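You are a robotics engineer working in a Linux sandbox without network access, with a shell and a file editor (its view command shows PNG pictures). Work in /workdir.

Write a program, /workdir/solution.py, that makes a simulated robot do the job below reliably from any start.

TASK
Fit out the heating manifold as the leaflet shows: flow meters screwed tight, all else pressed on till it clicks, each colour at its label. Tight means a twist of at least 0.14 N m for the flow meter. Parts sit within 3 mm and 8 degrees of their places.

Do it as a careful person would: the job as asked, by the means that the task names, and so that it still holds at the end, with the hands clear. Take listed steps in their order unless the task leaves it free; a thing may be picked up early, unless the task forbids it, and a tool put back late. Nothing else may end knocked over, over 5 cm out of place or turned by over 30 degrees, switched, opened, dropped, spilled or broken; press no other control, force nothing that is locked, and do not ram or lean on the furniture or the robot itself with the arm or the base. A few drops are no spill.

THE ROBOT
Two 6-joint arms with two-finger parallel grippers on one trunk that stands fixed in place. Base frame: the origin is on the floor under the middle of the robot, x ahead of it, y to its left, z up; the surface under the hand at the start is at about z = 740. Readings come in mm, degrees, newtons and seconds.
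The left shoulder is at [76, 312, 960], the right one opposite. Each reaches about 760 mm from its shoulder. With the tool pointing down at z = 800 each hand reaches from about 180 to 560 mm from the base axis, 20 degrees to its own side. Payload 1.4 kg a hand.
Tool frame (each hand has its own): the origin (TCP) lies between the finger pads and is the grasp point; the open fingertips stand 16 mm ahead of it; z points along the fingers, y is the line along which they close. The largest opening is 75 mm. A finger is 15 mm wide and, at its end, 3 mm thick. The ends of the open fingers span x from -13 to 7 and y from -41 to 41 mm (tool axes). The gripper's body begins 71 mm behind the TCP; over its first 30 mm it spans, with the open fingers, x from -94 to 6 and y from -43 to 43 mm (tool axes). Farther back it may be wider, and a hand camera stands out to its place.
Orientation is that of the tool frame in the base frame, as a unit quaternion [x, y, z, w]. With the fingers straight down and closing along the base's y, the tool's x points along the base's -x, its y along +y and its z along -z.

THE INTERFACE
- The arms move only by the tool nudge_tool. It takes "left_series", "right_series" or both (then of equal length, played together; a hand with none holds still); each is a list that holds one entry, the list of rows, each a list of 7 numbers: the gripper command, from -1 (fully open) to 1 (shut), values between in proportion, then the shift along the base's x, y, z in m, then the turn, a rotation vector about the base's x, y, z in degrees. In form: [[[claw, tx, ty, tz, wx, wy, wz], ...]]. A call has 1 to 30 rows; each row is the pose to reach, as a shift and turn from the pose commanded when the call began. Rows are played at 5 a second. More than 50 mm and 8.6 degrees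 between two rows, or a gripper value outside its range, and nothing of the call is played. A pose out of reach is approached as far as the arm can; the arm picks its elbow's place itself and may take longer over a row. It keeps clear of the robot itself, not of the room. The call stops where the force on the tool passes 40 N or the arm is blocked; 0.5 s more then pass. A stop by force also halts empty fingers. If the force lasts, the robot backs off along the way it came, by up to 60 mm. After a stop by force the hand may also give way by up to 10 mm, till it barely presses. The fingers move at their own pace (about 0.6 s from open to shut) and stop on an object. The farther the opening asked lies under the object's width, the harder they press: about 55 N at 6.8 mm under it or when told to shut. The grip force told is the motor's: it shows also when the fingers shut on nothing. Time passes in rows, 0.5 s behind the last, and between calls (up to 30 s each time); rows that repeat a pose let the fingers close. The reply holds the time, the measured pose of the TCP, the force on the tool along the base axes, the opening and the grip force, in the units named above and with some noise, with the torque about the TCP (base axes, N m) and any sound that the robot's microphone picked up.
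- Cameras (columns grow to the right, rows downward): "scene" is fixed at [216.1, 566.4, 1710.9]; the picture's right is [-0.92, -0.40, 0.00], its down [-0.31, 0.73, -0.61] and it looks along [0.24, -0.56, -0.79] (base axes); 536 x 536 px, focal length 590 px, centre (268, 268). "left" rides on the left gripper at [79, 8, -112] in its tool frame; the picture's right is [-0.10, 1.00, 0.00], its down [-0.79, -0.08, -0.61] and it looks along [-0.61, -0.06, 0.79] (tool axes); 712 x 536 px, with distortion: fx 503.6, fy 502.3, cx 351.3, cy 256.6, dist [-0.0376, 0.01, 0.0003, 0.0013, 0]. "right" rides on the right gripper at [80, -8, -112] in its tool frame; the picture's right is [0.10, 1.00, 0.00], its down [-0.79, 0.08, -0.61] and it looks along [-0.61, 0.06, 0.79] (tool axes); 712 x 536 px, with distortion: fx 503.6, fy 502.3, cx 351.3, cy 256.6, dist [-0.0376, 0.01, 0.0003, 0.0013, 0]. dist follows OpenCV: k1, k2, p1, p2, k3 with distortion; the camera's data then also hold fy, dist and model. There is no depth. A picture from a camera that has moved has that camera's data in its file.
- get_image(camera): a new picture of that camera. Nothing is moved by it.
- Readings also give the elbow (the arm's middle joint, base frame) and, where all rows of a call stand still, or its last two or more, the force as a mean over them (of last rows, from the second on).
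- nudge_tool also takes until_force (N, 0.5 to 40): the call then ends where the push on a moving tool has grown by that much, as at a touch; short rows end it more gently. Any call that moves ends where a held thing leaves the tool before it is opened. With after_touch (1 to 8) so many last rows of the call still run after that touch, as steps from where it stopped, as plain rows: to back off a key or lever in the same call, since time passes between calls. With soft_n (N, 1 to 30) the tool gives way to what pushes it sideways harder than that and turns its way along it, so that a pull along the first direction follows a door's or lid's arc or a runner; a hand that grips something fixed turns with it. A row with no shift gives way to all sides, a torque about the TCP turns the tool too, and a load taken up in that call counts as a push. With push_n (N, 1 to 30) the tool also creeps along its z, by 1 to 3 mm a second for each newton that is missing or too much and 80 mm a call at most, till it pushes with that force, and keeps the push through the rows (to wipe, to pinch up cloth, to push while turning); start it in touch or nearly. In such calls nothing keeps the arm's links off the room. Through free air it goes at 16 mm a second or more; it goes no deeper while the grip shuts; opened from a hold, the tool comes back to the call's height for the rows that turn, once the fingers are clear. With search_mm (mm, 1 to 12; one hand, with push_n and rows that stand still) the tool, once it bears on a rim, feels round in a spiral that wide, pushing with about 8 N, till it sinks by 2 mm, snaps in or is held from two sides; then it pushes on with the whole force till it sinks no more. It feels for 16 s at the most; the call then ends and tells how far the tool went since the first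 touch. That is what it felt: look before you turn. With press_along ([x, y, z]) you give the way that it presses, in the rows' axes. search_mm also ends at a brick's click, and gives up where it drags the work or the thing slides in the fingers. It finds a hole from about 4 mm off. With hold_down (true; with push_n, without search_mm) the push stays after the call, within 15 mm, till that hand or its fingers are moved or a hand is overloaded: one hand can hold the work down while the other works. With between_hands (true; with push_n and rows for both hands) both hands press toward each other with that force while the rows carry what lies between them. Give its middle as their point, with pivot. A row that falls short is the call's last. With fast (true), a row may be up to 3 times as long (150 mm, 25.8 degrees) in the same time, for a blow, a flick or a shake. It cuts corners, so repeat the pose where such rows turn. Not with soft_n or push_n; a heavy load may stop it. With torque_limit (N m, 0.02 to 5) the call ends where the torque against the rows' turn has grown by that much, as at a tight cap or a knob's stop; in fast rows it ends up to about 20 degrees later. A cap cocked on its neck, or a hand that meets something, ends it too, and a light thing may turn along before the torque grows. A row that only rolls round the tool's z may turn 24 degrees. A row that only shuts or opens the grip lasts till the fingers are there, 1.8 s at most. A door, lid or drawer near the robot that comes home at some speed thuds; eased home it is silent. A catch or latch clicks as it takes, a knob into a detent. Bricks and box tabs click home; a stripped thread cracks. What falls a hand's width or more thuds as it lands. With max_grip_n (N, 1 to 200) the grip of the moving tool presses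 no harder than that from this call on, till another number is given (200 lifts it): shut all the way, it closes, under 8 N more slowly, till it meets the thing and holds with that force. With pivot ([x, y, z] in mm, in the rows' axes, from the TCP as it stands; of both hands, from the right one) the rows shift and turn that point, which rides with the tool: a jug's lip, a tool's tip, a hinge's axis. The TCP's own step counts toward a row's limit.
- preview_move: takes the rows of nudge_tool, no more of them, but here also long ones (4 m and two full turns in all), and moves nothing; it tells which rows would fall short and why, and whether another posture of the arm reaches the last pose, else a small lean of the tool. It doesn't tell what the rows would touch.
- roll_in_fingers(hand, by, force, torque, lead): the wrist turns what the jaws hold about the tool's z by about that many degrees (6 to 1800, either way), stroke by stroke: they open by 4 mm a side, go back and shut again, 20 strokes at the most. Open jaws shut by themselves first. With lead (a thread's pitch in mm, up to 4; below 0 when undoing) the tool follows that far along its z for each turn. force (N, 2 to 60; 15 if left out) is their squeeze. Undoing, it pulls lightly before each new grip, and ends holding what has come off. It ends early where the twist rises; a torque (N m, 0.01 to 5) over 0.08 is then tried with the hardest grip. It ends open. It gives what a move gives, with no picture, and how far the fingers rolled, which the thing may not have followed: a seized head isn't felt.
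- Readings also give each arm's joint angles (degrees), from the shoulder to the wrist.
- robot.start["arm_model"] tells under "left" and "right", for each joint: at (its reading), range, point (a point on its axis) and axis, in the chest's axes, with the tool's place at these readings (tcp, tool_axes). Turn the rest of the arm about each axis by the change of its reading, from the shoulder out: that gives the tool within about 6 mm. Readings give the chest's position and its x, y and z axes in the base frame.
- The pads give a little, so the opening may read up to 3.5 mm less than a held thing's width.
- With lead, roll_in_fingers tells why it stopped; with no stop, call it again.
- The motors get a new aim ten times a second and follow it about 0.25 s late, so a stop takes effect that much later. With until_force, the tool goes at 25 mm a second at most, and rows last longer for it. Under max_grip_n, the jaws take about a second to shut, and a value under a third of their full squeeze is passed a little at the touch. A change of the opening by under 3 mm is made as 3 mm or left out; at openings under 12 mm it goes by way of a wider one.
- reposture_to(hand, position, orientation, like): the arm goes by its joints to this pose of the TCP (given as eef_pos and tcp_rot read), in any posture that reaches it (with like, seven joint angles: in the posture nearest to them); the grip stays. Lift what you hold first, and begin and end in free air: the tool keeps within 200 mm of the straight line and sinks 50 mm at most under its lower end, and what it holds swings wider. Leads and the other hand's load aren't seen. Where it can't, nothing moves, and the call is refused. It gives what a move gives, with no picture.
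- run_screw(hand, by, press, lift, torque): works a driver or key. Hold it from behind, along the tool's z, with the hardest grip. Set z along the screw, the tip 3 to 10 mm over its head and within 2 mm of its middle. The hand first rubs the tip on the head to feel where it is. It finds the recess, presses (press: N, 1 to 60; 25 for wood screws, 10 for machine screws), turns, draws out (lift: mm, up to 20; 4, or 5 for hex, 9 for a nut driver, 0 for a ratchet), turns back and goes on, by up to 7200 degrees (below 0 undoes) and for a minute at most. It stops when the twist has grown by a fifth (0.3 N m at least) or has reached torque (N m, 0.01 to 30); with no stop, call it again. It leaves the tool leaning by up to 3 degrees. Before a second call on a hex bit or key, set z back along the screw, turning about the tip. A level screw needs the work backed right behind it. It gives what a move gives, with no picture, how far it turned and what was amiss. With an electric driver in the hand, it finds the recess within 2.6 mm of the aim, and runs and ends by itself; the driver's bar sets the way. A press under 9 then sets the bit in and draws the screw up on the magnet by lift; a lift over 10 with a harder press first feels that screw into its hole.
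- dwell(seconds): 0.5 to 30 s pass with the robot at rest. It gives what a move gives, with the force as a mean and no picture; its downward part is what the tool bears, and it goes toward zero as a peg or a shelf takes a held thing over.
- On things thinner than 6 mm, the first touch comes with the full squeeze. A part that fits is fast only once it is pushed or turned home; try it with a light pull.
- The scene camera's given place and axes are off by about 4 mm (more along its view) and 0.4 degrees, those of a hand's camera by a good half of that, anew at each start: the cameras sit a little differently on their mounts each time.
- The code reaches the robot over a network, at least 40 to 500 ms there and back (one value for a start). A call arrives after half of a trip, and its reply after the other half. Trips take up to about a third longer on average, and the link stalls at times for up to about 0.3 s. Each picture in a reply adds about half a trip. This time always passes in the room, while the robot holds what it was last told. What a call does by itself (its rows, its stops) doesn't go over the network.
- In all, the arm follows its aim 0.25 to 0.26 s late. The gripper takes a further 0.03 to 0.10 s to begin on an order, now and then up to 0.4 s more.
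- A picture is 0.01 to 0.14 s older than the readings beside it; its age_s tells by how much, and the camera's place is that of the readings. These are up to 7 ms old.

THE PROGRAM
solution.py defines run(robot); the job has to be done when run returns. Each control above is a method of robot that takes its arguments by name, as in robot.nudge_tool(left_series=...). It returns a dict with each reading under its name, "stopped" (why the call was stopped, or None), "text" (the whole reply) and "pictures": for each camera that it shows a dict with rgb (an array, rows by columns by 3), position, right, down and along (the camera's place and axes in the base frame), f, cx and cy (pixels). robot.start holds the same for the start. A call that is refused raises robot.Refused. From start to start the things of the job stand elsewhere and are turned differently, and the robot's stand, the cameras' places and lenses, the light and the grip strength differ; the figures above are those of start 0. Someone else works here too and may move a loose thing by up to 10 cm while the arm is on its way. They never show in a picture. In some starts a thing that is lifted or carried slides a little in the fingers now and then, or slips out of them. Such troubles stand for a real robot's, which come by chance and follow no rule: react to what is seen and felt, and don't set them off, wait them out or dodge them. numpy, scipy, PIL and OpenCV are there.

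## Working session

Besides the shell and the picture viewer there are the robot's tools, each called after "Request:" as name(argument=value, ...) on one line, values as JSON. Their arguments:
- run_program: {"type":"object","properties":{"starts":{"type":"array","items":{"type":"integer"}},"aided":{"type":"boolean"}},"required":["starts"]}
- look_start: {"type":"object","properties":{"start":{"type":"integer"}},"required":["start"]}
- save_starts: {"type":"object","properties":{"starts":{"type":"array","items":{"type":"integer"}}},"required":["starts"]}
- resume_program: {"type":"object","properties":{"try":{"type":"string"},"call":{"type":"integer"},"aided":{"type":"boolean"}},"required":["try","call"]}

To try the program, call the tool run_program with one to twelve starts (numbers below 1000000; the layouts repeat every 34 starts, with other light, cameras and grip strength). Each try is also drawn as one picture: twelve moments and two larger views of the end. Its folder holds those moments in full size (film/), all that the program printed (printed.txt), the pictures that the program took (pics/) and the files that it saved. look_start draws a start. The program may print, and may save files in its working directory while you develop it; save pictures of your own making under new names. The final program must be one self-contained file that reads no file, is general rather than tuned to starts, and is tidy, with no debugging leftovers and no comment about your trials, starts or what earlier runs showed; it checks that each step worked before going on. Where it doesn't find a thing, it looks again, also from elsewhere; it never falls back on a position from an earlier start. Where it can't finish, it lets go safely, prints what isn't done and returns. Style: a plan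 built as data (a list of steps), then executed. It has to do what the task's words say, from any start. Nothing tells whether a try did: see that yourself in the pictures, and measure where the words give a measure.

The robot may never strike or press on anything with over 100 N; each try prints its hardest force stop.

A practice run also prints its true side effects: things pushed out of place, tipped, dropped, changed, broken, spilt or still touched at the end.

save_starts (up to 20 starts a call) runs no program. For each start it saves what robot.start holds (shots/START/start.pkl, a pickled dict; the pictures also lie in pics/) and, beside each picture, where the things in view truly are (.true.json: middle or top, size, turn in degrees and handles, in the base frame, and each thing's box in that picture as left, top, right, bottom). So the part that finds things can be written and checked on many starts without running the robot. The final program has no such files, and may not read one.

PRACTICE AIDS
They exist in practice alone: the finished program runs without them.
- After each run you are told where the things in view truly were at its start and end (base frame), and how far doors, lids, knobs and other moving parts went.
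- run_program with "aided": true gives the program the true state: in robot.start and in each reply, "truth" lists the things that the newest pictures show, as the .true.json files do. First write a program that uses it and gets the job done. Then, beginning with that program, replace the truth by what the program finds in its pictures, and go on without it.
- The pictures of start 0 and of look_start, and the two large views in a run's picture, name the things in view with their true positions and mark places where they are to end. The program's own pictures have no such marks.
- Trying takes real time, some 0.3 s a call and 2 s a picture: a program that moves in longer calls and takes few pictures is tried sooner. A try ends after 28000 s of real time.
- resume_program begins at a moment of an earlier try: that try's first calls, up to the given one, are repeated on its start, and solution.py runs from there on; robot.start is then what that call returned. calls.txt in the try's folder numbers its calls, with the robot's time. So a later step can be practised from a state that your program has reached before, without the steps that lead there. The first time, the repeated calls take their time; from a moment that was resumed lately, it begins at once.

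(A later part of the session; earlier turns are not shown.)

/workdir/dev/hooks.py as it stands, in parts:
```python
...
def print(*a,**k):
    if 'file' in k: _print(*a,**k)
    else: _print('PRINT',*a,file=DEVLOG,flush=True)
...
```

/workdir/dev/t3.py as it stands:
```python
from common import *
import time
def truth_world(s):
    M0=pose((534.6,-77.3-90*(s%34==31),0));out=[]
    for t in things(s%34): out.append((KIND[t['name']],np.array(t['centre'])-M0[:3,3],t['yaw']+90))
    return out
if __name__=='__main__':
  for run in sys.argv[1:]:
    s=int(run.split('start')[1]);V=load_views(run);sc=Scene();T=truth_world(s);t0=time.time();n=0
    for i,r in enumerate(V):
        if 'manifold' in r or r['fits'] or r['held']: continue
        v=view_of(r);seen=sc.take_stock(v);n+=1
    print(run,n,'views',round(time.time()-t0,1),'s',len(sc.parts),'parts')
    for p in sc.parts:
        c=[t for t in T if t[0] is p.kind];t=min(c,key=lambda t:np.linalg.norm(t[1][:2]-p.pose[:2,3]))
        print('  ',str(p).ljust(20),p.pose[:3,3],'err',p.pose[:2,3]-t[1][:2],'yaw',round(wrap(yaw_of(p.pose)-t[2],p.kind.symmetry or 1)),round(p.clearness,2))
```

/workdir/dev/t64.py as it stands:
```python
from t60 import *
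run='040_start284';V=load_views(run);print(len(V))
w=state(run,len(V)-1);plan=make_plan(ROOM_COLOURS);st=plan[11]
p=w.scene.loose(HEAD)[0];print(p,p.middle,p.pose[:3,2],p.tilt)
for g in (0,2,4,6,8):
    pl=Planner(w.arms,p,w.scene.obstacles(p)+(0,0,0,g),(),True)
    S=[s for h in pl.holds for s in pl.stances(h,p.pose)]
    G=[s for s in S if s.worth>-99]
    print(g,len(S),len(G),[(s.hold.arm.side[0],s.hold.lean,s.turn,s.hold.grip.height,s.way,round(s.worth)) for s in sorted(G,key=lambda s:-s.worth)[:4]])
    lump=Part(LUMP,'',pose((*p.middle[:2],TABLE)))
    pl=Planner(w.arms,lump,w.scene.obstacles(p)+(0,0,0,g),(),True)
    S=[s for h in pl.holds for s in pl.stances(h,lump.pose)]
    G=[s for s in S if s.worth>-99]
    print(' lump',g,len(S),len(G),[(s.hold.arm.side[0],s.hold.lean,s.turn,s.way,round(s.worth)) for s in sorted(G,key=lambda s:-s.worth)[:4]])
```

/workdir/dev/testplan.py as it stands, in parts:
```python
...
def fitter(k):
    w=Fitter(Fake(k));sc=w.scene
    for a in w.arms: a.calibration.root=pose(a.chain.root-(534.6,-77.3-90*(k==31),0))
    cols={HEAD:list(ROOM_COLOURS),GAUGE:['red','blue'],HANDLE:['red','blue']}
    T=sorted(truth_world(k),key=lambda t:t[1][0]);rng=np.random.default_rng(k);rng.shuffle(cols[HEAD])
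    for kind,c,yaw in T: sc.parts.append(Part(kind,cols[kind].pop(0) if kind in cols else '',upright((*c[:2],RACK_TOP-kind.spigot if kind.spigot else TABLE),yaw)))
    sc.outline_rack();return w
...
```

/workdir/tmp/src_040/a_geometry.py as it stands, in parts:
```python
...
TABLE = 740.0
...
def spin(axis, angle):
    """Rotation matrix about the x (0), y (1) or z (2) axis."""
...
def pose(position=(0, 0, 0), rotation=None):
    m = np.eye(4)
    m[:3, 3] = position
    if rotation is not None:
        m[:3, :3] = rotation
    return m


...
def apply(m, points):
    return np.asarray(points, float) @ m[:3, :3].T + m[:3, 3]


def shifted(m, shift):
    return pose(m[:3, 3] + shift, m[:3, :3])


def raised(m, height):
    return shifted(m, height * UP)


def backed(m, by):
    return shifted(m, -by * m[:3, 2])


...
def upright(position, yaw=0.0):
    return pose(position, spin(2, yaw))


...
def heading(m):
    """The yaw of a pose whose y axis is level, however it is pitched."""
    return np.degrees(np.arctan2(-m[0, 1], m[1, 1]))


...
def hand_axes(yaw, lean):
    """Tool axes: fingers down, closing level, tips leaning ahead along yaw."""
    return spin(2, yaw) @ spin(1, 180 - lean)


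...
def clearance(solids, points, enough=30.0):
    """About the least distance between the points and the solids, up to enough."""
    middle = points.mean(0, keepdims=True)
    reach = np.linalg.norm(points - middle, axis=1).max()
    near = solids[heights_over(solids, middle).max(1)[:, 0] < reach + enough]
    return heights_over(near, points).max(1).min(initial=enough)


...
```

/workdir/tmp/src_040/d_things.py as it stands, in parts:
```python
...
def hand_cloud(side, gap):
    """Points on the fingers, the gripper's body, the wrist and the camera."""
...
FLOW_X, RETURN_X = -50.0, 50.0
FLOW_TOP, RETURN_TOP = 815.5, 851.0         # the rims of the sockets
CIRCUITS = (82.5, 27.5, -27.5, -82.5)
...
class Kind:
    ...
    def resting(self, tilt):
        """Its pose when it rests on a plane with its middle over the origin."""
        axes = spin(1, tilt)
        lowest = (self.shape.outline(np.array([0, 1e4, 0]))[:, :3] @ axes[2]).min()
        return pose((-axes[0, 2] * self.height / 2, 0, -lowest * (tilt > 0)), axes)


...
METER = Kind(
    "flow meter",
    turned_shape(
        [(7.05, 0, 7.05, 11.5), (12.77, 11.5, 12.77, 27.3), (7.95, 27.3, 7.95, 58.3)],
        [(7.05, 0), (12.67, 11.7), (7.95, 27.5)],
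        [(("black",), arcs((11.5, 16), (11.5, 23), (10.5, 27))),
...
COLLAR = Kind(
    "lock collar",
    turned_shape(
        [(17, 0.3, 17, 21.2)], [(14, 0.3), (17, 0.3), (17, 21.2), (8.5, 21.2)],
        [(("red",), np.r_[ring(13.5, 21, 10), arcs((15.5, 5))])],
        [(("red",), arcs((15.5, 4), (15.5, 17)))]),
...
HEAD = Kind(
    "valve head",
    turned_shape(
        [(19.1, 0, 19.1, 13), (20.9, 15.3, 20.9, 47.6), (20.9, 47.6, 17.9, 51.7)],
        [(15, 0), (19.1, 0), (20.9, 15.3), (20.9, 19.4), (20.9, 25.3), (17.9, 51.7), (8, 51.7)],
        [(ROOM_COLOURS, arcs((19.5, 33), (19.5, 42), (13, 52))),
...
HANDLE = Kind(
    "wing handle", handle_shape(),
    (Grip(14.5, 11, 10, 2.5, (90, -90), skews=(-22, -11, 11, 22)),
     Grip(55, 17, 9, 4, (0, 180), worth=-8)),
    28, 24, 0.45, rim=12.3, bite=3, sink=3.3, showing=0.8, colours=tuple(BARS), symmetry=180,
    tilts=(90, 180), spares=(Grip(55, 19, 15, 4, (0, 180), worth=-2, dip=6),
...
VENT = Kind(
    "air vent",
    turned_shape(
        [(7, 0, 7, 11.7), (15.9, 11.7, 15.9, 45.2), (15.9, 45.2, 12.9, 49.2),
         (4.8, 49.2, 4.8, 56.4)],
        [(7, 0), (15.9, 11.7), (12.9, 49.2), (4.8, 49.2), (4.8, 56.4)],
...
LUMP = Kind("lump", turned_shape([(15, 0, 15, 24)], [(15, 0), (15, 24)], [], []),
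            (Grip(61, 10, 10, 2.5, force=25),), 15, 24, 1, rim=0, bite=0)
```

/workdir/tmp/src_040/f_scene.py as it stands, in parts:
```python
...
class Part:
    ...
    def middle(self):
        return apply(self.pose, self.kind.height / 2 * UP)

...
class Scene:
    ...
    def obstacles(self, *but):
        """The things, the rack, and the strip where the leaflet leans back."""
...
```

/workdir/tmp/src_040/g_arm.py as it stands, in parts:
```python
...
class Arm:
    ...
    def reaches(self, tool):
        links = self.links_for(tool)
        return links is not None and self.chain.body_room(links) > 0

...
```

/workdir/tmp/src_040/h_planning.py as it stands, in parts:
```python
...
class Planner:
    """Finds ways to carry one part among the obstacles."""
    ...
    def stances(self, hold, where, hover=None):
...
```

View /workdir/tmp/a.png

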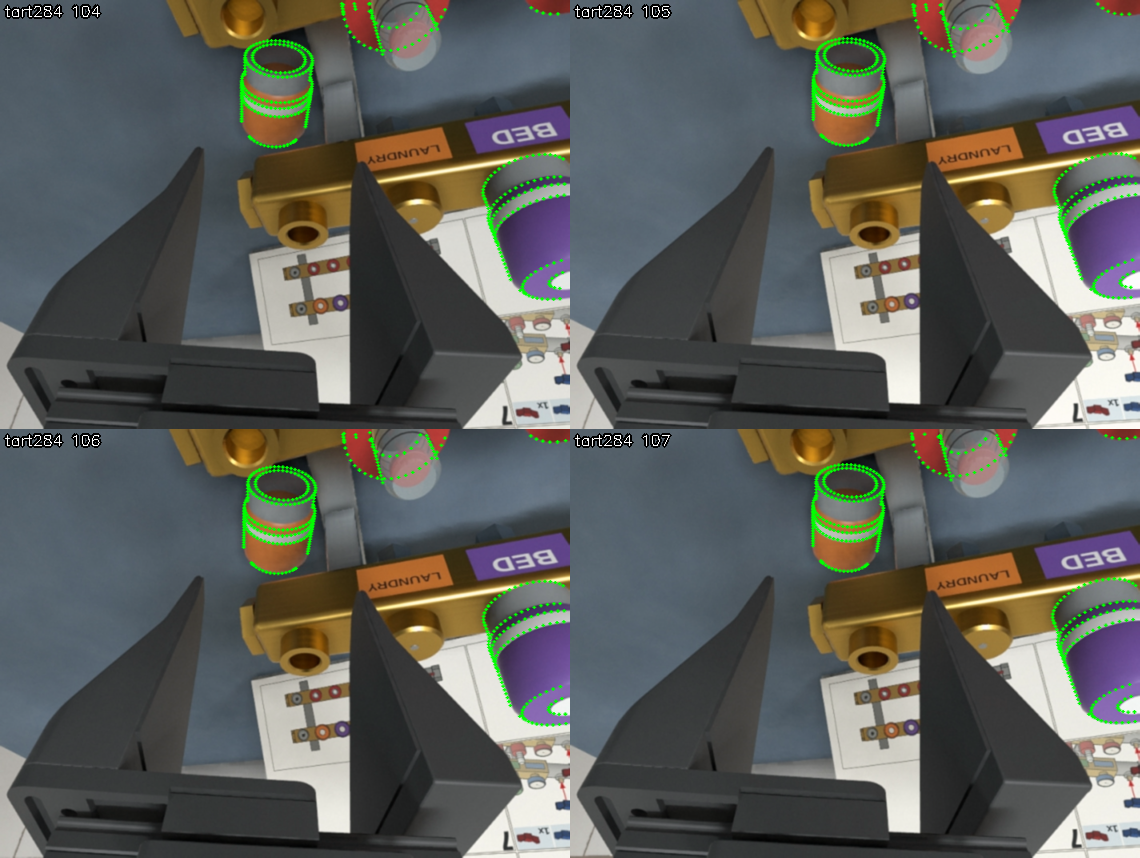

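```bash
cd /workdir/dev; sed -i 's/len(V)-1/110/; s/st=plan\[11\]/st=plan[11]/; s/p=w.scene.loose(HEAD)\[0\]/p=w.scene.loose(HEAD,"orange")[0]/' t64.py; grep -n "def loose" -A6 ../src/f_scene.py; OMP_NUM_THREADS=1 timeout 550 python t64.py
```

```text
83:    def loose(self, kind, colour=""):
84-        return [p for p in self.parts
85-                if (p.kind, p.colour, p.state) == (kind, colour, "loose")]
86-
87-    def find_manifold(self, view, doubt):
88-        """The manifold as the view shows it, or None."""
89-        lever = FLOW_TOP * UP - view.eye
112
left base [-518.23   73.50   -0.29] [-0.08 -0.33  0.28] [-518.23   73.50   -0.29]
right base [-523.20   79.58   -1.27] [ 0.04 -0.26  0.81] [-523.20   79.58   -1.27]
orange valve head [  24.17 -146.30  761.99] [ 0.94 -0.34  0.00] 90
0 98 0 []
 lump 0 583 0 []
2 98 0 []
 lump 2 583 0 []
4 98 0 []
 lump 4 583 0 []
6 98 0 []
 lump 6 583 0 []
8 98 0 []
 lump 8 583 3 [('r', 42, np.float64(15.0), 'straight', -12), ('r', -34, np.float64(270.0), 'drawn', -15), ('r', -30, np.float64(270.0), 'drawn', -15)]
```

```bash
cd /workdir; cat src/f_scene.py
```

```text
# --------------------------------------------------------------- the scene

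def peaks(scores, places, least, apart, most):
    """The indices of the best places, no two of them close together."""
    found, scores = [], scores.copy()
    while len(found) < most and scores.max(initial=0) >= least:
        found.append(scores.argmax())
        scores[np.linalg.norm(places - places[found[-1]], axis=1) < apart] = 0
    return found


def in_rack(where):
    return stands(where) and where[1, 3] > RACK_SIDE and where[2, 3] > TABLE + 3.5


@dataclass(eq=False)
class Part:
    kind: Kind
    colour: str
    pose: np.ndarray
    state: str = "loose"    # then "held", "seated" and "fast"
    clearness: float = 0.0  # how good the sighting was that placed it
    turned: float = 0.0     # how far it has been screwed in

    def __str__(self):
        return f"{self.colour} {self.kind.name}".strip()

    @property
    def solids(self):
        return placed(self.kind.shape.solids, self.pose)

    @property
    def middle(self):
        return apply(self.pose, self.kind.height / 2 * UP)

    @property
    def tilt(self):
        """Which of its ways to rest it has."""
        return min((0, *self.kind.tilts), key=lambda tilt: abs(tilt - tilt_of(self.pose)))

    def gap(self, other):
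        """The distance between two parts as seen from above."""
        return np.linalg.norm((self.middle - other.middle)[:2])


class Scene:
    """What is known of the manifold and of the parts."""

    KINDS = (METER, COLLAR, HEAD, GAUGE, HANDLE, VENT)
    PLACES = grid(np.arange(-340, 340, 3.5), np.arange(-580, 600, 3.5), 0)

    def __init__(self):
        self.parts = []
        self.votes = [dict.fromkeys(ROOM_COLOURS, 0.0) for _ in CIRCUITS]
        self.rooms = None
        self.rack = np.zeros((0, FACES, 4))
        self.manifold = manifold_shape([ROOM_COLOURS] * len(CIRCUITS))

    def solids(self, *but):
        return np.vstack([self.manifold.solids] + [
            p.solids for p in self.parts if p not in but and p.state != "held"])

    def obstacles(self, *but):
        """The things, the rack, and the strip where the leaflet leans back."""
        beside = [p.pose[1, 3] for p in self.parts if p.pose[0, 3] + p.kind.radius > 180]
        ends = (max([-270] + [y + 55 for y in beside if y < 0]),
                min([350] + [y - 55 for y in beside if y > 150]))
        leaflet = solid([(x, y, z) for y in ends for x, z in (
            (195, TABLE), (345, TABLE + 260), (420, TABLE))])
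        return np.vstack([self.solids(*but), self.rack, [leaflet]])

    def outline_rack(self):
        """Takes the rack to reach a little beyond the parts that stand in it."""
        holes = [p.pose[:2, 3] for p in self.parts if in_rack(p.pose)]
        if holes:
            middle, size, yaw = cv2.minAreaRect(np.float32(holes))
            x, y = np.array(size) / 2 + 27
            self.rack = placed([block((-x, x), (-y, y), (TABLE, RACK_TOP - 3))],
                               upright((*middle, 0), yaw))

    def loose(self, kind, colour=""):
        return [p for p in self.parts
                if (p.kind, p.colour, p.state) == (kind, colour, "loose")]

    def find_manifold(self, view, doubt):
        """The manifold as the view shows it, or None."""
        lever = FLOW_TOP * UP - view.eye
        sway = doubt[:3] + np.radians(np.cross(doubt[3:].T, lever)).T
        reach = min(2.5 * np.linalg.norm(sway, 2), 140)
        guesses = [np.eye(4)]
        if reach > 14:
            span = np.arange(-reach, reach, 5)
            places = grid(span, span, (-20, 0, 20))
            for yaw in (-6, 0, 6):
                scores = view.colour_scores(self.manifold, spin(2, yaw), places)
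                guesses += [upright(places[i], yaw) for i in
                            peaks(scores.sum(0), places, 1.5, 30, 3)]
        others = self.solids()[len(self.manifold.solids):]
        best, most = None, 0
        for guess in guesses:
            fit = Fit(guess, 1.0)
            for sweep in (20, 13) if reach > 6 else (8,):
                if fit.support > 0.3:
                    fit = view.fit(self.manifold, fit.pose, 1.5 * doubt, others,
                                   sweep, view.eye)
            worth = fit.support**4 * fit.count
            if fit.support > 0.5 and fit.count > 30 and worth > most and (
                    reach <= 14 or self.labels_agree(view, fit, others)):
                best, most = fit, worth
        return best

    def labels_agree(self, view, fit, others):
        """Whether the labels in view rule out that the fit is a circuit off."""
        shown = view.shown_colours(self.manifold, fit.pose, others)
        labels = {index: share for index, (share, name) in shown.items()
                  if name != "brass"}
        telling = [i for i in labels if len(self.manifold.marks[i][0]) == 1]
        return (fit.support > 0.6 and len(labels) > 1 and len(telling) > 0
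                and min(labels.values()) > 0.35)

    def read_labels(self, view, where):
        """Counts the room labels' colours; settles them once all are clear."""
        for votes, corners in zip(self.votes, ROOM_LABELS):
            spots = apply(where, label_spots(corners))
            spots = spots[view.sees(spots, placed(self.solids(), where))]
            if len(spots) > 6 and unit(view.eye - spots[0])[0] < -0.3:
                for name in votes:
                    votes[name] += view.share([name], spots)
        table = np.array([list(votes.values()) for votes in self.votes])
        rows, columns = linear_sum_assignment(-table)
        if np.sort(table[rows, columns])[1] > 0.5:
            self.rooms = [ROOM_COLOURS[c] for c in columns]
            self.manifold = manifold_shape([(name,) for name in self.rooms])

    @staticmethod
    def best_fit(view, kind, guess, others):
        """Fits the kind's outline near the guess.  The part may be turned, the other
        way up, or propped on something, if that suits the picture clearly better."""
        def attempt(where, propped=False):
            turns = 0, 12 * propped, 10 * (lies(where) or kind is HANDLE)
            free = freedom((4, 4, 6 if propped else 1.5), turns, spin(2, heading(where)))
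            return view.fit(kind.shape, where, free, others, 10, apply(where, middle))

        middle = kind.height / 2 * UP
        fit = attempt(guess)
        rivals = [attempt(fit.pose, True)] if lies(guess) and fit.support > 0.3 else []
        if kind in (COLLAR, HANDLE) and fit.support > 0.3:
            rivals.append(attempt(fit.pose @ pose(2 * middle, spin(1, 180))))
        return max([fit, *rivals], key=lambda f: f.support + 0.04 * ((f is fit) + stands(f.pose)))

    def examine(self, view, kind, guess, others, known=False):
        """The part of that kind near the guess, if the view shows one.
        Of a known part only one colour has to show, and less clearly.  Three
        colours that show in the right places make up for a faint outline."""
        level = RACK_TOP if in_rack(guess) else TABLE
        others = np.vstack([others, [[(0, 0, 1, 0.5 - level)] * FACES]])
        fit = self.best_fit(view, kind, guess, others)
        shown = view.shown_colours(kind.shape, fit.pose, others)
        whole = (view.trace(kind.shape, fit.pose)[0][:, 2] >= level - 0.5).sum()
        shares = [shown[i][0] for i in shown if i]
        showing, support, count = (0.6, 0.85, 0.4) if known else (1, 1, 0.55)
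        if len(shares) > 1 and min(shares) > 0.8:
            support = 0.8
        marked = len(shown) >= len(kind.shape.marks) and min(shares, default=1) >= 0.5
        main = min(shown, default=0) if known and not kind.colours else 0
        if (main not in shown or shown[main][0] < showing * kind.showing or not (known or marked)
                or fit.support < support * kind.support or fit.count < count * whole):
            return None
        where = self.read_dial(view, fit.pose) if kind is GAUGE and stands(guess) else fit.pose
        far = np.linalg.norm(where[:3, 3] - view.eye)
        return Part(kind, shown[0][1] if kind.colours else "", where,
                    clearness=fit.support * fit.count / whole * 300 / far)

    def recognise(self, view, part):
        """A known part as the view shows it, or None.  One that has dropped
        onto the rack may stand beside its hole, not in it."""
        for high in sorted({0, part.kind.spigot * in_rack(part.pose)}):
            seen = self.examine(view, part.kind, raised(part.pose, high), self.solids(part), True)
            if seen and seen.colour == part.colour:
                return seen
        return None

    @staticmethod
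    def read_dial(view, where):
        """A thermometer's pose, turned so that its scale reads from the -x side."""
        def brightness(angles, radii):
            spots = [spin(2, a) @ (r, 0, 25) for a in angles for r in radii]
            return view.sample(view.tones[2], view.project(apply(where, spots))).mean()

        def contrast(turn):
            ticks, needle = turn + np.linspace(-120, 120, 9), np.array([turn + 60])
            return (brightness(ticks + 15, (14, 15)) - brightness(ticks, (14, 15))
                    + brightness(needle + (-25, 25), (6, 8, 10)) - brightness(needle, (6, 8, 10)))

        return where @ upright((0, 0, 0), max(range(0, 360, 2), key=contrast))

    def candidates(self, view, kind, tilt, places, others):
        """The poses, resting on the places, at which the kind's colours show best."""
        rest = kind.resting(tilt)
        names, points = (kind.shape.flanks if tilt else kind.shape.marks)[0]
        patch = np.vstack([ring(share * kind.radius, apply(rest, points[0, 2] * UP)[2], 7)
                           for share in (0.4, 0.9)])
        places = places[view.share(names, places[:, None] + patch) > 0.1]
        if not len(places):
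            return []
        yaws = range(0, 360, 15) if lies(rest) else range(0, 180, 12) if kind is HANDLE else [0]
        rests = [upright((0, 0, 0), yaw) @ rest for yaw in yaws]
        scores = np.hstack([view.colour_scores(kind.shape, m[:3, :3], places + m[:3, 3])
                            for m in rests])
        scores[0] += max(0.5 - kind.showing, 0)
        scores = scores.min(0) if tilt == 0 else np.minimum(
            scores[0], np.sort(scores, 0)[-2:].mean(0)) + 0.1 * scores.mean(0)
        ends = np.vstack([np.c_[places + m[:3, 3], places + apply(m, kind.height * UP)]
                          for m in rests])
        likely = scores > 0.55
        scores[likely] *= view.sees(ends[likely, 3:], others)
        best = (peaks(scores, ends, 0.7, 9, 150) if lies(rest) else
                peaks(scores, ends[:, :3], 0.55, 0.8 * kind.radius, 14))
        return [shifted(rests[i // len(places)], places[i % len(places)]) for i in best]

    @staticmethod
    def footings(kind, places, fallen):
        """The tilts that parts of the kind are sought with, each with its places.
        Fallen ones are not sought amid the manifold, where no hand fits, or on the leaflet."""
        x, y, _ = places.T
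        left = y > RACK_SIDE
        table, rack = places + TABLE * UP, places + RACK_TOP * UP
        racked = left[:, None] & (kind.spigot > 0)
        footings = [(0, np.where(racked, rack - kind.spigot * UP, table))]
        if fallen:
            bare = ~((x > -68) & (y > -120) & (y < 165) | (x > 170) & (y > -270) & (y < 350))
            footings += [(tilt, level) for tilt in kind.tilts
                         for level in (table[bare], rack[bare & left])]
            footings += [(tilt, table[bare & left]) for tilt in kind.props]
        return footings

    def sightings(self, view, sought):
        """The parts that the view shows standing on the table or in the rack,
        and the fallen ones of the kind that is sought, which may lie behind those."""
        def cover(kind, guess):
            part = Part(kind, "", guess)
            return self.solids(*[p for p in loose if stands(guess) or p.tilt or p.gap(part) < 24])

        loose = [p for p in self.parts if p.state == "loose"]
        others = self.solids(*loose)
        near = self.PLACES + (TABLE + 25) * UP
        near = self.PLACES[(np.linalg.norm(near - view.eye, axis=1) < 560)
                           & view.frames(near)]
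        found = [self.examine(view, kind, guess, cover(kind, guess)) for kind in self.KINDS
                 for tilt, places in self.footings(kind, near, kind is sought) if len(places)
                 for guess in self.candidates(view, kind, tilt, places, others)]
        kept = []
        for part in sorted(filter(None, found), key=lambda p: -p.clearness):
            if all(part.gap(other) > 24 for other in kept):
                kept.append(part)
        return kept

    def take_stock(self, view, sought):
        """Brings the list of loose parts up to date with the view."""
        unseen = [p for p in self.parts if p.state == "loose"]
        for new in self.sightings(view, sought):
            near = [p for p in self.parts if p.state == "loose" and p.gap(new) < 24]
            same = [p for p in near if str(p) == str(new)]
            if same and (new.clearness > 0.8 * same[0].clearness
                         or same[0].gap(new) > 6 and same[0].tilt == new.tilt):
                same[0].pose, same[0].clearness = new.pose, new.clearness
            elif all(p.clearness < new.clearness for p in near) and not same:
                self.parts = [p for p in self.parts if p not in near] + [new]
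            unseen = [p for p in unseen if p not in same]
        gone = [p for p in unseen if self.is_gone(view, p)]
        self.parts = [p for p in self.parts if p not in gone]

    def fitted_state(self, view, manifold, part):
        """Whether a fitted part is "fast", only "seated" or "gone", if the view tells."""
        kind, home = part.kind, manifold @ part.pose
        fit = view.fit(kind.shape, home, freedom((0.5, 0.5, 3), (4, 4, 5 * (kind is HANDLE))),
                       placed(self.solids(part), manifold), 13)
        if fit.count < 0.6 * len(view.trace(kind.shape, fit.pose)[0]):
            return None
        if fit.support < 0.85 * kind.support:
            return "gone" if fit.support < 0.5 * kind.support else None
        off = step_between(home, fit.pose)
        return "fast" if off[2] < 1.8 and np.linalg.norm(off[3:5]) < 3.8 else "seated"

    def is_gone(self, view, part):
        """Whether the part's place is in plain view, and its colour is not."""
        names, (points,) = part.kind.shape.spots(
            part.pose[:3, :3], part.pose[None, :3, 3], view.eye)[0]
        return (view.sees(points, self.solids(part)).all()
                and view.share([part.colour] if part.colour else names, points) < 0.25)
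```

```bash
cd /workdir; cat src/a_geometry.py | sed -n 1,177p
```

```text
"""Fits out the heating manifold as its leaflet shows.

Lengths are in mm, angles in degrees, forces in N and torques in N m.  A pose
is a 4 x 4 matrix.  The "world" is the base frame as the hand cameras find it.
"""
import itertools
from collections import Counter
from contextlib import suppress
from dataclasses import dataclass
from functools import cached_property, lru_cache, partial

import cv2
import numpy as np
from scipy.optimize import least_squares, linear_sum_assignment
from scipy.spatial import ConvexHull
from scipy.spatial.transform import Rotation

TABLE = 740.0
UP = np.array([0.0, 0.0, 1.0])


class Trouble(Exception):
    """Something did not go as planned."""


# ---------------------------------------------------------------- geometry

def spin(axis, angle):
    """Rotation matrix about the x (0), y (1) or z (2) axis."""
    c, s = np.cos(np.radians(angle)), np.sin(np.radians(angle))
    i, j = (axis + 1) % 3, (axis + 2) % 3
    m = np.eye(3)
    m[i, i], m[i, j], m[j, i], m[j, j] = c, -s, s, c
    return m


def pose(position=(0, 0, 0), rotation=None):
    m = np.eye(4)
    m[:3, 3] = position
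    if rotation is not None:
        m[:3, :3] = rotation
    return m


def inverse(m):
    return pose(-m[:3, :3].T @ m[:3, 3], m[:3, :3].T)


def apply(m, points):
    return np.asarray(points, float) @ m[:3, :3].T + m[:3, 3]


def shifted(m, shift):
    return pose(m[:3, 3] + shift, m[:3, :3])


def raised(m, height):
    return shifted(m, height * UP)


def backed(m, by):
    return shifted(m, -by * m[:3, 2])


def turn_matrix(turn):
    return cv2.Rodrigues(np.radians(np.asarray(turn, float)))[0]


def turn_vector(rotation):
    return Rotation.from_matrix(rotation).as_rotvec(degrees=True)


def moved(m, step):
    """The pose shifted by step[:3] and turned about its origin by step[3:]."""
    return pose(m[:3, 3] + step[:3], turn_matrix(step[3:6]) @ m[:3, :3])


def step_between(a, b):
    """The step for which moved(a, step) is b."""
    return np.r_[b[:3, 3] - a[:3, 3], turn_vector(b[:3, :3] @ a[:3, :3].T)]


def upright(position, yaw=0.0):
    return pose(position, spin(2, yaw))


def tilt_of(m):
    return np.degrees(np.arccos(np.clip(m[2, 2], -1, 1)))


def stands(m):
    return tilt_of(m) < 15


def lies(m):
    return 15 <= tilt_of(m) < 165


def heading(m):
    """The yaw of a pose whose y axis is level, however it is pitched."""
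    return np.degrees(np.arctan2(-m[0, 1], m[1, 1]))


def wrap(angle, period=360.0):
    return (angle + period / 2) % period - period / 2


def unit(v):
    return v / (np.linalg.norm(v, axis=-1, keepdims=True) + 1e-12)


def outside(point, low, high):
    """How far a point lies from the box with these corners."""
    return np.linalg.norm(point - np.clip(point, low, high))


def hand_axes(yaw, lean):
    """Tool axes: fingers down, closing level, tips leaning ahead along yaw."""
    return spin(2, yaw) @ spin(1, 180 - lean)


def ring(radius, z, count):
    a = np.arange(count) * 2 * np.pi / count
    return np.c_[radius * np.cos(a), radius * np.sin(a), np.full(count, z)]


def grid(xs, ys, zs):
    return np.stack(np.meshgrid(xs, ys, zs), -1).reshape(-1, 3).astype(float)


FACES = 18


def solid(corners):
    """A convex solid, as FACES half-spaces: rows (n, d) with n.x + d <= 0."""
    planes = ConvexHull(np.asarray(corners, float)).equations
    planes = planes[np.unique(planes.round(4), axis=0, return_index=True)[1]]
    return np.resize(planes, (FACES, 4))


def block(xs, ys, zs):
    return solid(list(itertools.product(xs, ys, zs)))


def frustum(r0, z0, r1, z1):
    return solid(np.r_[ring(r0, z0, FACES - 2), ring(r1, z1, FACES - 2)])


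def placed(solids, m):
    return np.asarray(solids) @ inverse(m)


def heights_over(solids, points):
    """Signed distance of each point from each face: solids x faces x points."""
    return solids[..., :3] @ points.T + solids[..., 3:]


def clearance(solids, points, enough=30.0):
    """About the least distance between the points and the solids, up to enough."""
    middle = points.mean(0, keepdims=True)
    reach = np.linalg.norm(points - middle, axis=1).max()
    near = solids[heights_over(solids, middle).max(1)[:, 0] < reach + enough]
    return heights_over(near, points).max(1).min(initial=enough)


def hidden(solids, points, eye, swell=-0.3):
    """Which points lie behind one of the solids, as seen from the eye."""
    if not len(points):
        return np.zeros(0, bool)
    there = heights_over(solids, eye[None]) - swell
    box = np.array(list(itertools.product(*zip(points.min(0), points.max(0)))))
    between = ~((there > 0) & (heights_over(solids, box) > swell)).all(2).any(1)
    here, there = heights_over(solids[between], points) - swell, there[between]
    crossing = here / (here - there + 1e-9)
    enter = np.where(here > 0, np.where(there > 0, 2.0, crossing), 0.0).max(1)
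    leave = np.where((there > 0) & (here <= 0), crossing, 1.0).min(1)
    return (enter < leave).any(0)
```

```bash
cd /workdir/dev; cat > t66.py <<'EOF'
# coverage of ways to fetch fallen parts near the manifold's right end
from testplan import *
from multiprocessing import Pool
w=fitter(0);arm=w.right
w.scene.parts=[Part(METER,'',pose((FLOW_X,y,FLOW_TOP-11.5)),'fast') for y in CIRCUITS]+[Part(COLLAR,'',pose((FLOW_X,y,FLOW_TOP-2.5)),'fast') for y in CIRCUITS]+[Part(HEAD,'',pose((RETURN_X,y,RETURN_TOP-13)),'fast') for y in CIRCUITS[:3]]
ob=w.scene.obstacles()
def sample(seed):
    rng=np.random.default_rng(seed)
    while True:
        kind=[HEAD,HEAD,COLLAR,COLLAR,VENT,HANDLE][rng.integers(6)];tilt=rng.choice([t for t in (0,*kind.tilts) if not(t==0 and kind.spigot)]) if kind is not HEAD else 90
        p=Part(kind,'',upright((rng.uniform(-95,110),rng.uniform(-200,-125),TABLE),rng.uniform(0,360))@kind.resting(tilt))
        if clearance(ob,apply(p.pose,kind.cloud))>0: return p
def present(p):
    for g in ((0,2,4) if p.tilt==0 else (0,)):
        pl=Planner([arm],p,ob+(0,0,0,g),(),True)
        if any(s.worth>-99 for h in pl.holds for s in pl.stances(h,p.pose)): return 'N'
    lump=Part(LUMP,'',pose((*p.middle[:2],TABLE)))
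    pl=Planner([arm],lump,ob+(0,0,0,4),(),True)
    if any(s.worth>-99 for h in pl.holds for s in pl.stances(h,lump.pose)): return 'L'
def rake(p,g=0):
    cloud=apply(p.pose,p.kind.cloud);core=p.middle+0.9*(cloud-p.middle);hc=hand_cloud('right',0);out=[];o=ob+(0,0,0,g)
    for a in range(0,360,15):
        d=spin(2,a)[:,0]
        if any(clearance(ob,core+d*t)<0 for t in (8,20,35,50)) or clearance(ob,core+d*55,20)<12: continue
        back=((p.middle-cloud)@d).max()
        for hz in (8,):
          tip=np.r_[(p.middle-d*(back+5))[:2],TABLE+hz]
          for h in range(0,360,15):
            for lean in range(-38,63,8):
                ax=hand_axes(h,lean);t=pose(tip-17*ax[:,2],ax);pts=apply(t,hc)
                if pts[:,2].min()<TABLE+2 or clearance(np.vstack([o,p.solids]),pts)<1: continue
                T=[shifted(t,d*s) for s in (0,20,40,60)]
                if not all(map(arm.reaches,T)) or min(clearance(o,apply(x,hc)) for x in T[1:])<1: continue
                for way in ([raised(t,20),raised(t,45),raised(t,80)],[backed(t,20),backed(t,45),backed(t,80)]):
                    if all(map(arm.reaches,way)) and min(clearance(np.vstack([o,p.solids]),apply(x,hc)) for x in way)>=1: out.append((a,h,lean));break
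    return out
def pinch(p,g=0):
    cloud=apply(p.pose,p.kind.cloud);o=ob+(0,0,0,g);out=[];core=p.middle+0.85*(cloud-p.middle)
    for h in range(0,360,15):
        H=spin(2,h);loc=(cloud-p.middle)@H
        for ox in (0,-8,8,-15,15):
            near=loc[abs(loc[:,0]-ox)<9]
            if len(near)<4 or not (loc[:,0].min()+3<ox<loc[:,0].max()-3): continue
            y0,y1=loc[:,1].min(),loc[:,1].max();gap=min(round(y1-y0+10),75);hc=hand_cloud('right',gap)
            c=p.middle+H@(ox,(y0+y1)/2,0)
            for lean in range(-38,63,8):
                ax=hand_axes(h,lean);t=pose(c-12*ax[:,2],ax);pts=apply(t,hc)
                if pts[:,2].min()<TABLE+2 or clearance(o,pts)<1 or clearance(p.solids,pts)<1 or not arm.reaches(t): continue
                T=[backed(t,s) for s in (15,35,60)]
                if all(map(arm.reaches,T)) and min(clearance(o,apply(x,hc)) for x in T)>=1 and all(clearance(o,core+(x-t)[:3,3])>0 for x in T): out.append((ox,h,lean))
    return out
def one(seed):
    p=sample(seed) if seed else Part(HEAD,'',upright((24,-146,TABLE),-20)@HEAD.resting(90));r=present(p)
    s=f'{seed:3d} {p.kind.name:12s} t{p.tilt:3d} {p.middle[:2].round()} yaw {heading(p.pose):5.0f} {r}'
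    if r: return s
    R=[rake(p,g) for g in (0,3)];Q=[pinch(p,g) for g in (0,3)]
    return s+f' rake {[len(x) for x in R]} {R[1][:2]} pinch {[len(x) for x in Q]} {Q[1][:2]}'
if __name__=='__main__':
  with Pool(2) as P:
    for s in P.imap(one,range(int(sys.argv[1]),int(sys.argv[2]))): print(s,flush=True)
EOF
OMP_NUM_THREADS=1 timeout 570 python t66.py 0 60
```

```text
  0 valve head   t 90 [  24.00 -146.00] yaw   -20 None rake [0, 0] [] pinch [0, 4] [(-15, 75, 58), (0, 270, -38)]
  1 lock collar  t 90 [ 100.00 -189.00] yaw   -18 N
  2 lock collar  t 90 [  54.00 -186.00] yaw    20 L
  3 valve head   t 90 [  56.00 -191.00] yaw   141 L
  4 lock collar  t180 [  95.00 -187.00] yaw  -141 N
  5 air vent     t 90 [  71.00 -161.00] yaw   103 L
  6 lock collar  t180 [  35.00 -149.00] yaw   119 N
  7 wing handle  t 90 [  89.00 -142.00] yaw    81 None rake [0, 0] [] pinch [0, 0] []
  8 air vent     t 90 [ 107.00 -176.00] yaw   -76 L
  9 lock collar  t180 [ -36.00 -155.00] yaw   -80 None rake [0, 0] [] pinch [0, 0] []
 10 wing handle  t180 [ -67.00 -148.00] yaw   -57 None rake [0, 2] [(270, 0, 50), (270, 135, -38)] pinch [0, 9] [(-8, 0, 42), (-8, 0, 50)]
 11 valve head   t 90 [   7.00 -155.00] yaw    10 None rake [0, 0] [] pinch [0, 4] [(-8, 0, 26), (0, 15, 26)]
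 12 lock collar  t  0 [  99.00 -186.00] yaw    65 N
 13 wing handle  t180 [  80.00 -139.00] yaw    94 None rake [0, 0] [] pinch [0, 1] [(8, 255, -38)]
 14 air vent     t 90 [  36.00 -159.00] yaw   -86 L
 15 wing handle  t180 [  72.00 -174.00] yaw    16 L
 16 lock collar  t 90 [  -7.00 -193.00] yaw   125 L
 17 wing handle  t  0 [ -16.00 -168.00] yaw  -140 N
 18 wing handle  t 90 [  52.00 -179.00] yaw    30 L
 19 lock collar  t 90 [  95.00 -179.00] yaw    22 L
 20 wing handle  t  0 [  -0.00 -191.00] yaw  -172 N
 21 wing handle  t  0 [ 101.00 -149.00] yaw    71 None rake [0, 0] [] pinch [0, 0] []
 22 air vent     t 90 [ -54.00 -193.00] yaw  -125 N
 23 valve head   t 90 [  36.00 -190.00] yaw    41 N
 24 lock collar  t  0 [ -12.00 -157.00] yaw  -178 None rake [0, 0] [] pinch [0, 1] [(8, 270, -38)]
 25 lock collar  t  0 [ -95.00 -184.00] yaw   132 N
 26 wing handle  t 90 [ -47.00 -195.00] yaw  -103 N
 27 air vent     t 90 [  96.00 -141.00] yaw     4 None rake [0, 0] [] pinch [0, 1] [(15, 255, -38)]
 28 lock collar  t180 [  86.00 -143.00] yaw    12 None rake [0, 0] [] pinch [0, 1] [(8, 255, -38)]
 29 wing handle  t  0 [   9.00 -161.00] yaw    95 N
 30 valve head   t 90 [  -7.00 -193.00] yaw  -147 L
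 31 lock collar  t180 [ -81.00 -150.00] yaw   170 N
 32 wing handle  t  0 [  22.00 -172.00] yaw   116 N
 33 lock collar  t  0 [  11.00 -182.00] yaw    18 N
 34 valve head   t 90 [  84.00 -182.00] yaw  -126 L
 35 lock collar  t  0 [ -95.00 -166.00] yaw   -33 N
 36 wing handle  t180 [  10.00 -160.00] yaw   -45 None rake [0, 1] [(0, 255, -38)] pinch [12, 23] [(-15, 60, 42), (-15, 60, 50)]
 37 valve head   t 90 [  41.00 -195.00] yaw  -107 N
 38 wing handle  t180 [   4.00 -190.00] yaw    26 N
 39 wing handle  t 90 [  16.00 -190.00] yaw   110 N
 40 lock collar  t180 [  94.00 -164.00] yaw   122 N
 41 lock collar  t180 [  62.00 -191.00] yaw   -62 N
 42 air vent     t 90 [  95.00 -152.00] yaw   -64 None rake [0, 0] [] pinch [1, 3] [(8, 255, -38), (15, 255, -38)]
 43 lock collar  t 90 [ -86.00 -198.00] yaw   -58 N
 44 valve head   t 90 [  44.00 -154.00] yaw   -16 L
 45 wing handle  t 90 [  13.00 -143.00] yaw   -68 None rake [0, 0] [] pinch [0, 0] []
 46 lock collar  t180 [ -79.00 -180.00] yaw  -136 N
 47 valve head   t 90 [  60.00 -165.00] yaw    37 L
 48 valve head   t 90 [  27.00 -161.00] yaw  -110 N
 49 valve head   t 90 [  27.00 -171.00] yaw  -135 L
 50 air vent     t 90 [  76.00 -159.00] yaw   -10 L
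 51 lock collar  t180 [ -32.00 -181.00] yaw    80 N
 52 wing handle  t 90 [  23.00 -161.00] yaw     2 L
 53 air vent     t 90 [  52.00 -175.00] yaw   -24 L
 54 valve head   t 90 [  11.00 -194.00] yaw  -152 L
 55 wing handle  t180 [  83.00 -184.00] yaw    83 L
 56 lock collar  t180 [ -41.00 -198.00] yaw  -146 N
 57 air vent     t 90 [ -14.00 -188.00] yaw   155 L
 58 lock collar  t  0 [  85.00 -182.00] yaw    75 N
 59 air vent     t 90 [  74.00 -191.00] yaw   136 L
```

```bash
cd /workdir/dev; cat exp17.py exp18.py full.py; sed -n 1,200p hooks.py | head -120
```

```text
LOOKS[0]=False
DROPS=[];RNG=[None];_insert=Fitter.insert
def insert(s,arm,step):
    if not DROPS: return _insert(s,arm,step)
    mode=DROPS.pop();rng=RNG[0];O=s.scene.obstacles();sg=1 if arm.side=='left' else -1;lean0=s.carry.place.hold.lean
    for _ in range(3000):
        spot={'m':(rng.uniform(-125,-92),rng.uniform(-170,240)),'r':(rng.uniform(-280,-230),rng.uniform(-200,300)),'f':(rng.uniform(-200,120),sg*rng.uniform(220,430))}[mode]
        lean=lean0+rng.choice([-1,1])*rng.uniform(40,60)
        if not -15<lean<75: continue
        tool=pose((*spot,TABLE+rng.uniform(45,75)),hand_axes(arm.bearing(np.r_[spot,0])+rng.uniform(-70,70),lean));l=arm.links_for(tool)
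        if l is None or arm.chain.slack(l)<8 or room(arm,[tool,raised(tool,30)],O)<10 or apply(tool,arm.cloud())[:,2].min()<TABLE+12: continue
        try: route(arm,tool,O)
        except Trouble: continue
        s.travel(arm,tool);arm.set_fingers(arm.grip.width+10);arm.slide(raised(arm.tool,40));arm.set_fingers(0);say('TROUBLE DROPPED',mode,arm.held,tool[:3,3].round());raise Trouble('dropped')
    return _insert(s,arm,step)
Fitter.insert=insert
def main(robot):
    k=which(robot);w=Fitter(robot);w.survey();rng=RNG[0]=np.random.default_rng(k+SEED);plan=make_plan(w.scene.rooms)
    for sort,count in still_wanted(plan).items(): w.find(*sort,count)
    for i in STEPS:
        if i==4 and not plan[0].done: continue
        st=plan[i];DROPS[:]=list(rng.choice(list('mmrff'),NDROP))
        try: w.carry_out(st,still_wanted(plan)[st.kind,st.colour]);say('DONE',st)
        except Trouble as e: say('TROUBLE',e)
    w.review([s.part for s in plan if s.done and s.kind is not METER]);w.withdraw()
SEED=200;STEPS=[12,13,16,0,4,9,14];NDROP=2;CAP=1300;TCAP=4200
_choose=Fitter.choose
def choose(s,parts,seat): return _choose(s,[p for p in parts if p.tilt] or parts,seat)
Fitter.choose=choose
run=guarded(main)

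LOOKS[0]=False
TARGETS=[(10,-158),(50,-148),(-10,-172),(-50,-180),(10,-143)];_insert=Fitter.insert
def hide(w,part,xy):
    there=pose((*xy,TABLE));O=w.scene.obstacles(part);best=None
    for g in (0,2,4):
        pl=Planner(w.arms[1:],part,O+(0,0,0,g),(),True)
        for s in sorted((s for h in pl.holds for s in pl.stances(h,there)),key=lambda s:-s.promise):
            if s.worth>-99:
                picks=[p for p in pl.stances(s.hold,part.pose) if p.worth>-99]
                if picks and (not best or s.worth>best.place.worth): best=Carry(part,max(picks,key=lambda p:p.worth),s,0)
        if best: break
    say('CARRY HIDE',show(best),best and best.place.way)
    if not best: return
    w.carry=best;arm=w.grasp(best);arm.slide(w.stance.lifted(35),8);s=best.place
    w.travel(arm,s.lifted(45));arm.slide(s.lifted(35),6);arm.slide(raised(s.tool,3),5);w.shut_at(s)
    arm.relax();arm.held=None;arm.set_fingers(44);arm.slide(s.before(60),7);w.scene.parts.remove(part);w.park(arm)
def main(robot):
    w=Fitter(robot);plan=make_plan(ROOM_COLOURS)
    for st in plan[:7]: w.scene.parts.append(Part(st.kind,'',st.seat,'fast'))
    w.survey();st=plan[7];say('TROUBLE known',[(str(p),p.pose[:3,3].round()) for p in w.scene.loose(COLLAR)])
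    class Out(Exception): pass
    down=Fitter.set_down
    def set_down(s,arm,where):
        k=arm.held.kind;down(s,arm,where)
        if k is COLLAR: raise Out
    for xy in TARGETS:
        Fitter.set_down=set_down;choose=Fitter.choose
        def ch(s,parts,seat):
            c=choose(s,parts,seat)
            if c and c.place.where is seat: c=Planner(s.arms,c.part,c.pick.obstacles).to_table(0,None,-np.inf)
            return c
        Fitter.choose=ch
        try: w.carry_out(st,1)
        except Out: say('DONE fetched')
        except Trouble as e: say('TROUBLE',e);break
        finally: Fitter.set_down=down;Fitter.choose=choose
        try: hide(w,w.scene.loose(COLLAR)[0],xy)
        except Trouble as e: say('TROUBLE hide',e)
    else: w.carry_out(st,1);say('DONE',st)
    w.withdraw()
CAP=700;TCAP=2100
run=guarded(main)

LOOKS[0]=False
_co=Fitter.carry_out
def co(s,st,wanted): _co(s,st,wanted);say('DONE',st)
Fitter.carry_out=co
_sv=Lookout.survey
def sv(s): _sv(s);say('SURVEY',len(s.scene.parts),[(str(p),round(p.clearness,2)) for p in s.scene.parts if p.clearness<.45])
Lookout.survey=sv
def print(*a,**k):
    if 'file' in k: _print(*a,**k)
    else:
        _print('PRINT',*a,file=DEVLOG,flush=True)
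        if not a[0].startswith('Trying'): _print(*[str(x)[:150] for x in a])
run=guarded(run)

# ======================= DEV =======================
import pickle,time,traceback,sys
np.set_printoptions(precision=1,suppress=True,linewidth=200,floatmode='fixed')
DEVLOG=open('dev.txt','w');VIEWS=[];NCALL=[0];CAP=2400;T0=time.time();TCAP=6000
def say(*a):
    print(f'[{NCALL[0]}]',*[round(float(x),2) if isinstance(x,(float,np.floating)) else x for x in a],file=DEVLOG,flush=True)
class Spy:
    def __init__(s,r): s.r=r;s.start=r.start;s.Refused=r.Refused;s.truth=None
    def __getattr__(s,n):
        def f(**k):
            r=getattr(s.r,n)(**k);NCALL[0]+=1
            if NCALL[0]>CAP or time.time()-T0>TCAP: raise SystemExit('cap')
            odd=[l for l in r.get('text','').split('\n') if l and not l.startswith(('head pan','stops so','time','left_','right_','chest','left joints','right joints'))]
            if odd and n!='get_image': say('   >>',' / '.join(odd)[:400])
            if 'pictures' in r and n=='get_image': s.pic=r['pictures'][k['camera']];s.truth=r.get('truth')
            return r
        return f
_look=Arm.look
def look(s):
    v=_look(s);p=dict(s.robot.pic);p['rgb']=cv2.imencode('.jpg',p['rgb'],[1,96,cv2.IMWRITE_JPEG_SAMPLING_FACTOR,cv2.IMWRITE_JPEG_SAMPLING_FACTOR_444])[1]
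    v.rec=dict(call=NCALL[0],pic=p,side=s.side,pose=v.pose,gap=s.gap,tool=s.tool,truth=s.robot.truth,fits=[],parts=[(q.kind.name,q.colour,q.pose.copy(),q.state) for q in WORKER[0].scene.parts],held=s.held and (s.held.kind.name,s.in_hand.copy()));VIEWS.append(v.rec);return v
Arm.look=look
_mv=View.move_to
def mv(s,c):
    s.rec['tool']=c@inverse(s.pose)@s.rec['tool'];_mv(s,c);s.rec['pose']=c
View.move_to=mv
_reg=Lookout.register
def reg(s,arm,view):
    c=view.pose;m=_reg(s,arm,view);view.rec['manifold']=m
    if m is None or np.linalg.norm(step_between(c,inverse(m)@view.pose)[:3])>1.5: say('view',len(VIEWS)-1,arm.side,'manifold',None if m is None else step_between(c,inverse(m)@view.pose))
    return m
Lookout.register=reg
WORKER=[None];_init=Lookout.__init__
def init(s,r): WORKER[0]=s;_init(s,r)
Lookout.__init__=init
def guarded(f):
    def run(robot):
        t=time.time()
        try: f(Spy(robot))
        except BaseException: say(traceback.format_exc());_print(traceback.format_exc()[-300:])
        finally: say('real time',time.time()-t,'cpu',time.process_time());pickle.dump(VIEWS,open('views.pkl','wb'));pickle.dump(PLAYS,open('plays.pkl','wb'))
    return run
PLAYS=[];_play=Arm.play
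def play(s,aims,**k):
    rec=dict(call=NCALL[0],side=s.side,q0=s.q.copy(),aim0=s.aim.copy(),aims=np.array(aims),links0=s.links,who=sys._getframe(1).f_code.co_name,held=bool(s.held),opts=k,path=np.array(sys._getframe(1).f_locals.get('path',[])),fr=s.friction.copy(),sag=s.sag.copy())
    r=_play(s,aims,**k);rec.update(q=s.q.copy(),links=s.links,stop=r,F=s.reply[s.side+'_ft_force'],T=s.reply[s.side+'_ft_torque'],time=s.reply['time']);PLAYS.append(rec);return r
Arm.play=play
STARTS={0: [247, 484, 280, -443], 1: [252, 479, 275, -450], 2: [302, 141, 278, -441], 3: [247, 468, 274, -452], 4: [243, 487, 280, -436], 5: [250, 472, 273, -450], 6: [252, 478, 275, -447], 7: [239, 489, 281, -432], 8: [258, 472, 304, -148], 9: [246, 485, 279, -440], 10: [245, 485, 276, -437], 11: [257, 464, 266, -457], 12: [253, 474, 270, -449], 13: [243, 476, 275, -443], 14: [308, 132, 274, -450], 15: [262, 465, 266, -461], 16: [246, 480, 276, -442], 17: [248, 483, 275, -442], 18: [244, 486, 280, -438], 19: [308, 126, 266, -457], 20: [244, 486, 279, -435], 21: [232, 482, 285, -432], 22: [249, 479, 274, -444], 23: [327, 222, 278, -435], 24: [240, 489, 285, -434], 25: [249, 478, 275, -444], 26: [252, 478, 271, -445], 27: [251, 477, 276, -448], 28: [254, 474, 270, -447], 29: [258, 470, 269, -454], 30: [250, 473, 270, -448], 31: [278, 436, 242, -483], 32: [252, 474, 271, -448], 33: [304, 132, 279, -443]}
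def which(robot): return min(STARTS,key=lambda s:np.linalg.norm(np.r_[robot.start['left_eef_pos'][:2],robot.start['right_eef_pos'][:2]]-STARTS[s]))

def ft(arm):
    r=arm.reply;s=arm.side
    return f"F {np.array(r.get(s+'_mean force',r[s+'_ft_force']))} T {(np.array(r[s+'_ft_torque'])*100).round().astype(int)} gap {arm.gap} grip {r[s+'_grip_force']} t {r['time']}"
TN={METER:'flow meter',COLLAR:'lock collar',HEAD:'valve head',GAUGE:'pipe thermometer',HANDLE:'wing handle',VENT:'air vent'}
def tru(arm,kind,near):
    T=[t for t in (getattr(arm.robot,'truth',None) or []) if t['name']==TN[kind]]
    if not T: return None
    t=min(T,key=lambda t:np.linalg.norm(np.array(t['centre'][:2])-apply(inverse(arm.calibration.base),near)[:2]));return [t['centre'],t['yaw'],t['tilt'],t['foot_top_z']]
def note(view,kind,fit):
    if fit: view.rec['fits'].append((kind.name,fit.pose))
    return ''
def show(c): return c and f'{c.part} {c.part.pose[:3,3].round()} t{c.part.tilt} {c.pick.hold.arm.side[0]} g{c.pick.hold.grip.width:.0f}/{c.pick.hold.grip.height} lean {c.pick.hold.lean} {heading(c.pick.tool):.0f}>{heading(c.place.tool):.0f}{(" "+c.pick.way)*(c.pick.way!="straight")} w {c.worth:.1f} to {c.place.where[:2,3]} t{tilt_of(c.place.where):.0f}'
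def rel(arm,seat):
    p=arm.part_pose;return np.r_[p[:3,3]-seat[:3,3],step_between(seat,p)[3:]]
LOOKS=[True]
def devlook(w,arm,step,part=None):
    if not LOOKS[0]: return ''
    v=arm.look();f=w.scene.find_manifold(v,arm.calibration.doubt(*arm.sight));m=f.pose if f else np.eye(4);v.rec['manifold']=m
    kind=(part or arm.held).kind;g=part.pose if part else arm.part_pose;ax=spin(2,heading(arm.tool))
    fit=v.fit(kind.shape,g,freedom((2.5,2,2.5),(2.5,2.5,5*(kind is HANDLE)),ax),w.scene.solids(part),10,apply(g,(0,0,kind.height/2)));note(v,kind,fit)
    ref=step.seat if step else part.pose;p=inverse(m)@fit.pose;v.rec['ref']=ref
    return f"view {len(VIEWS)-1} seen(ahead,left,up) {ax.T@(p[:3,3]-ref[:3,3])} believed {ax.T@((inverse(m)@g)[:3,3]-ref[:3,3])} tilt {tilt_of(p):.1f} yaw {yaw_of(p):.0f} sup {fit.support:.2f} {f is not None} {tru(arm,kind,g[:3,3])}"
_print=print
def print(*a,**k):
    if 'file' in k: _print(*a,**k)
    else: _print('PRINT',*a,file=DEVLOG,flush=True)
def yaw_of(m): return np.degrees(np.arctan2(m[1, 0], m[0, 0]))
```

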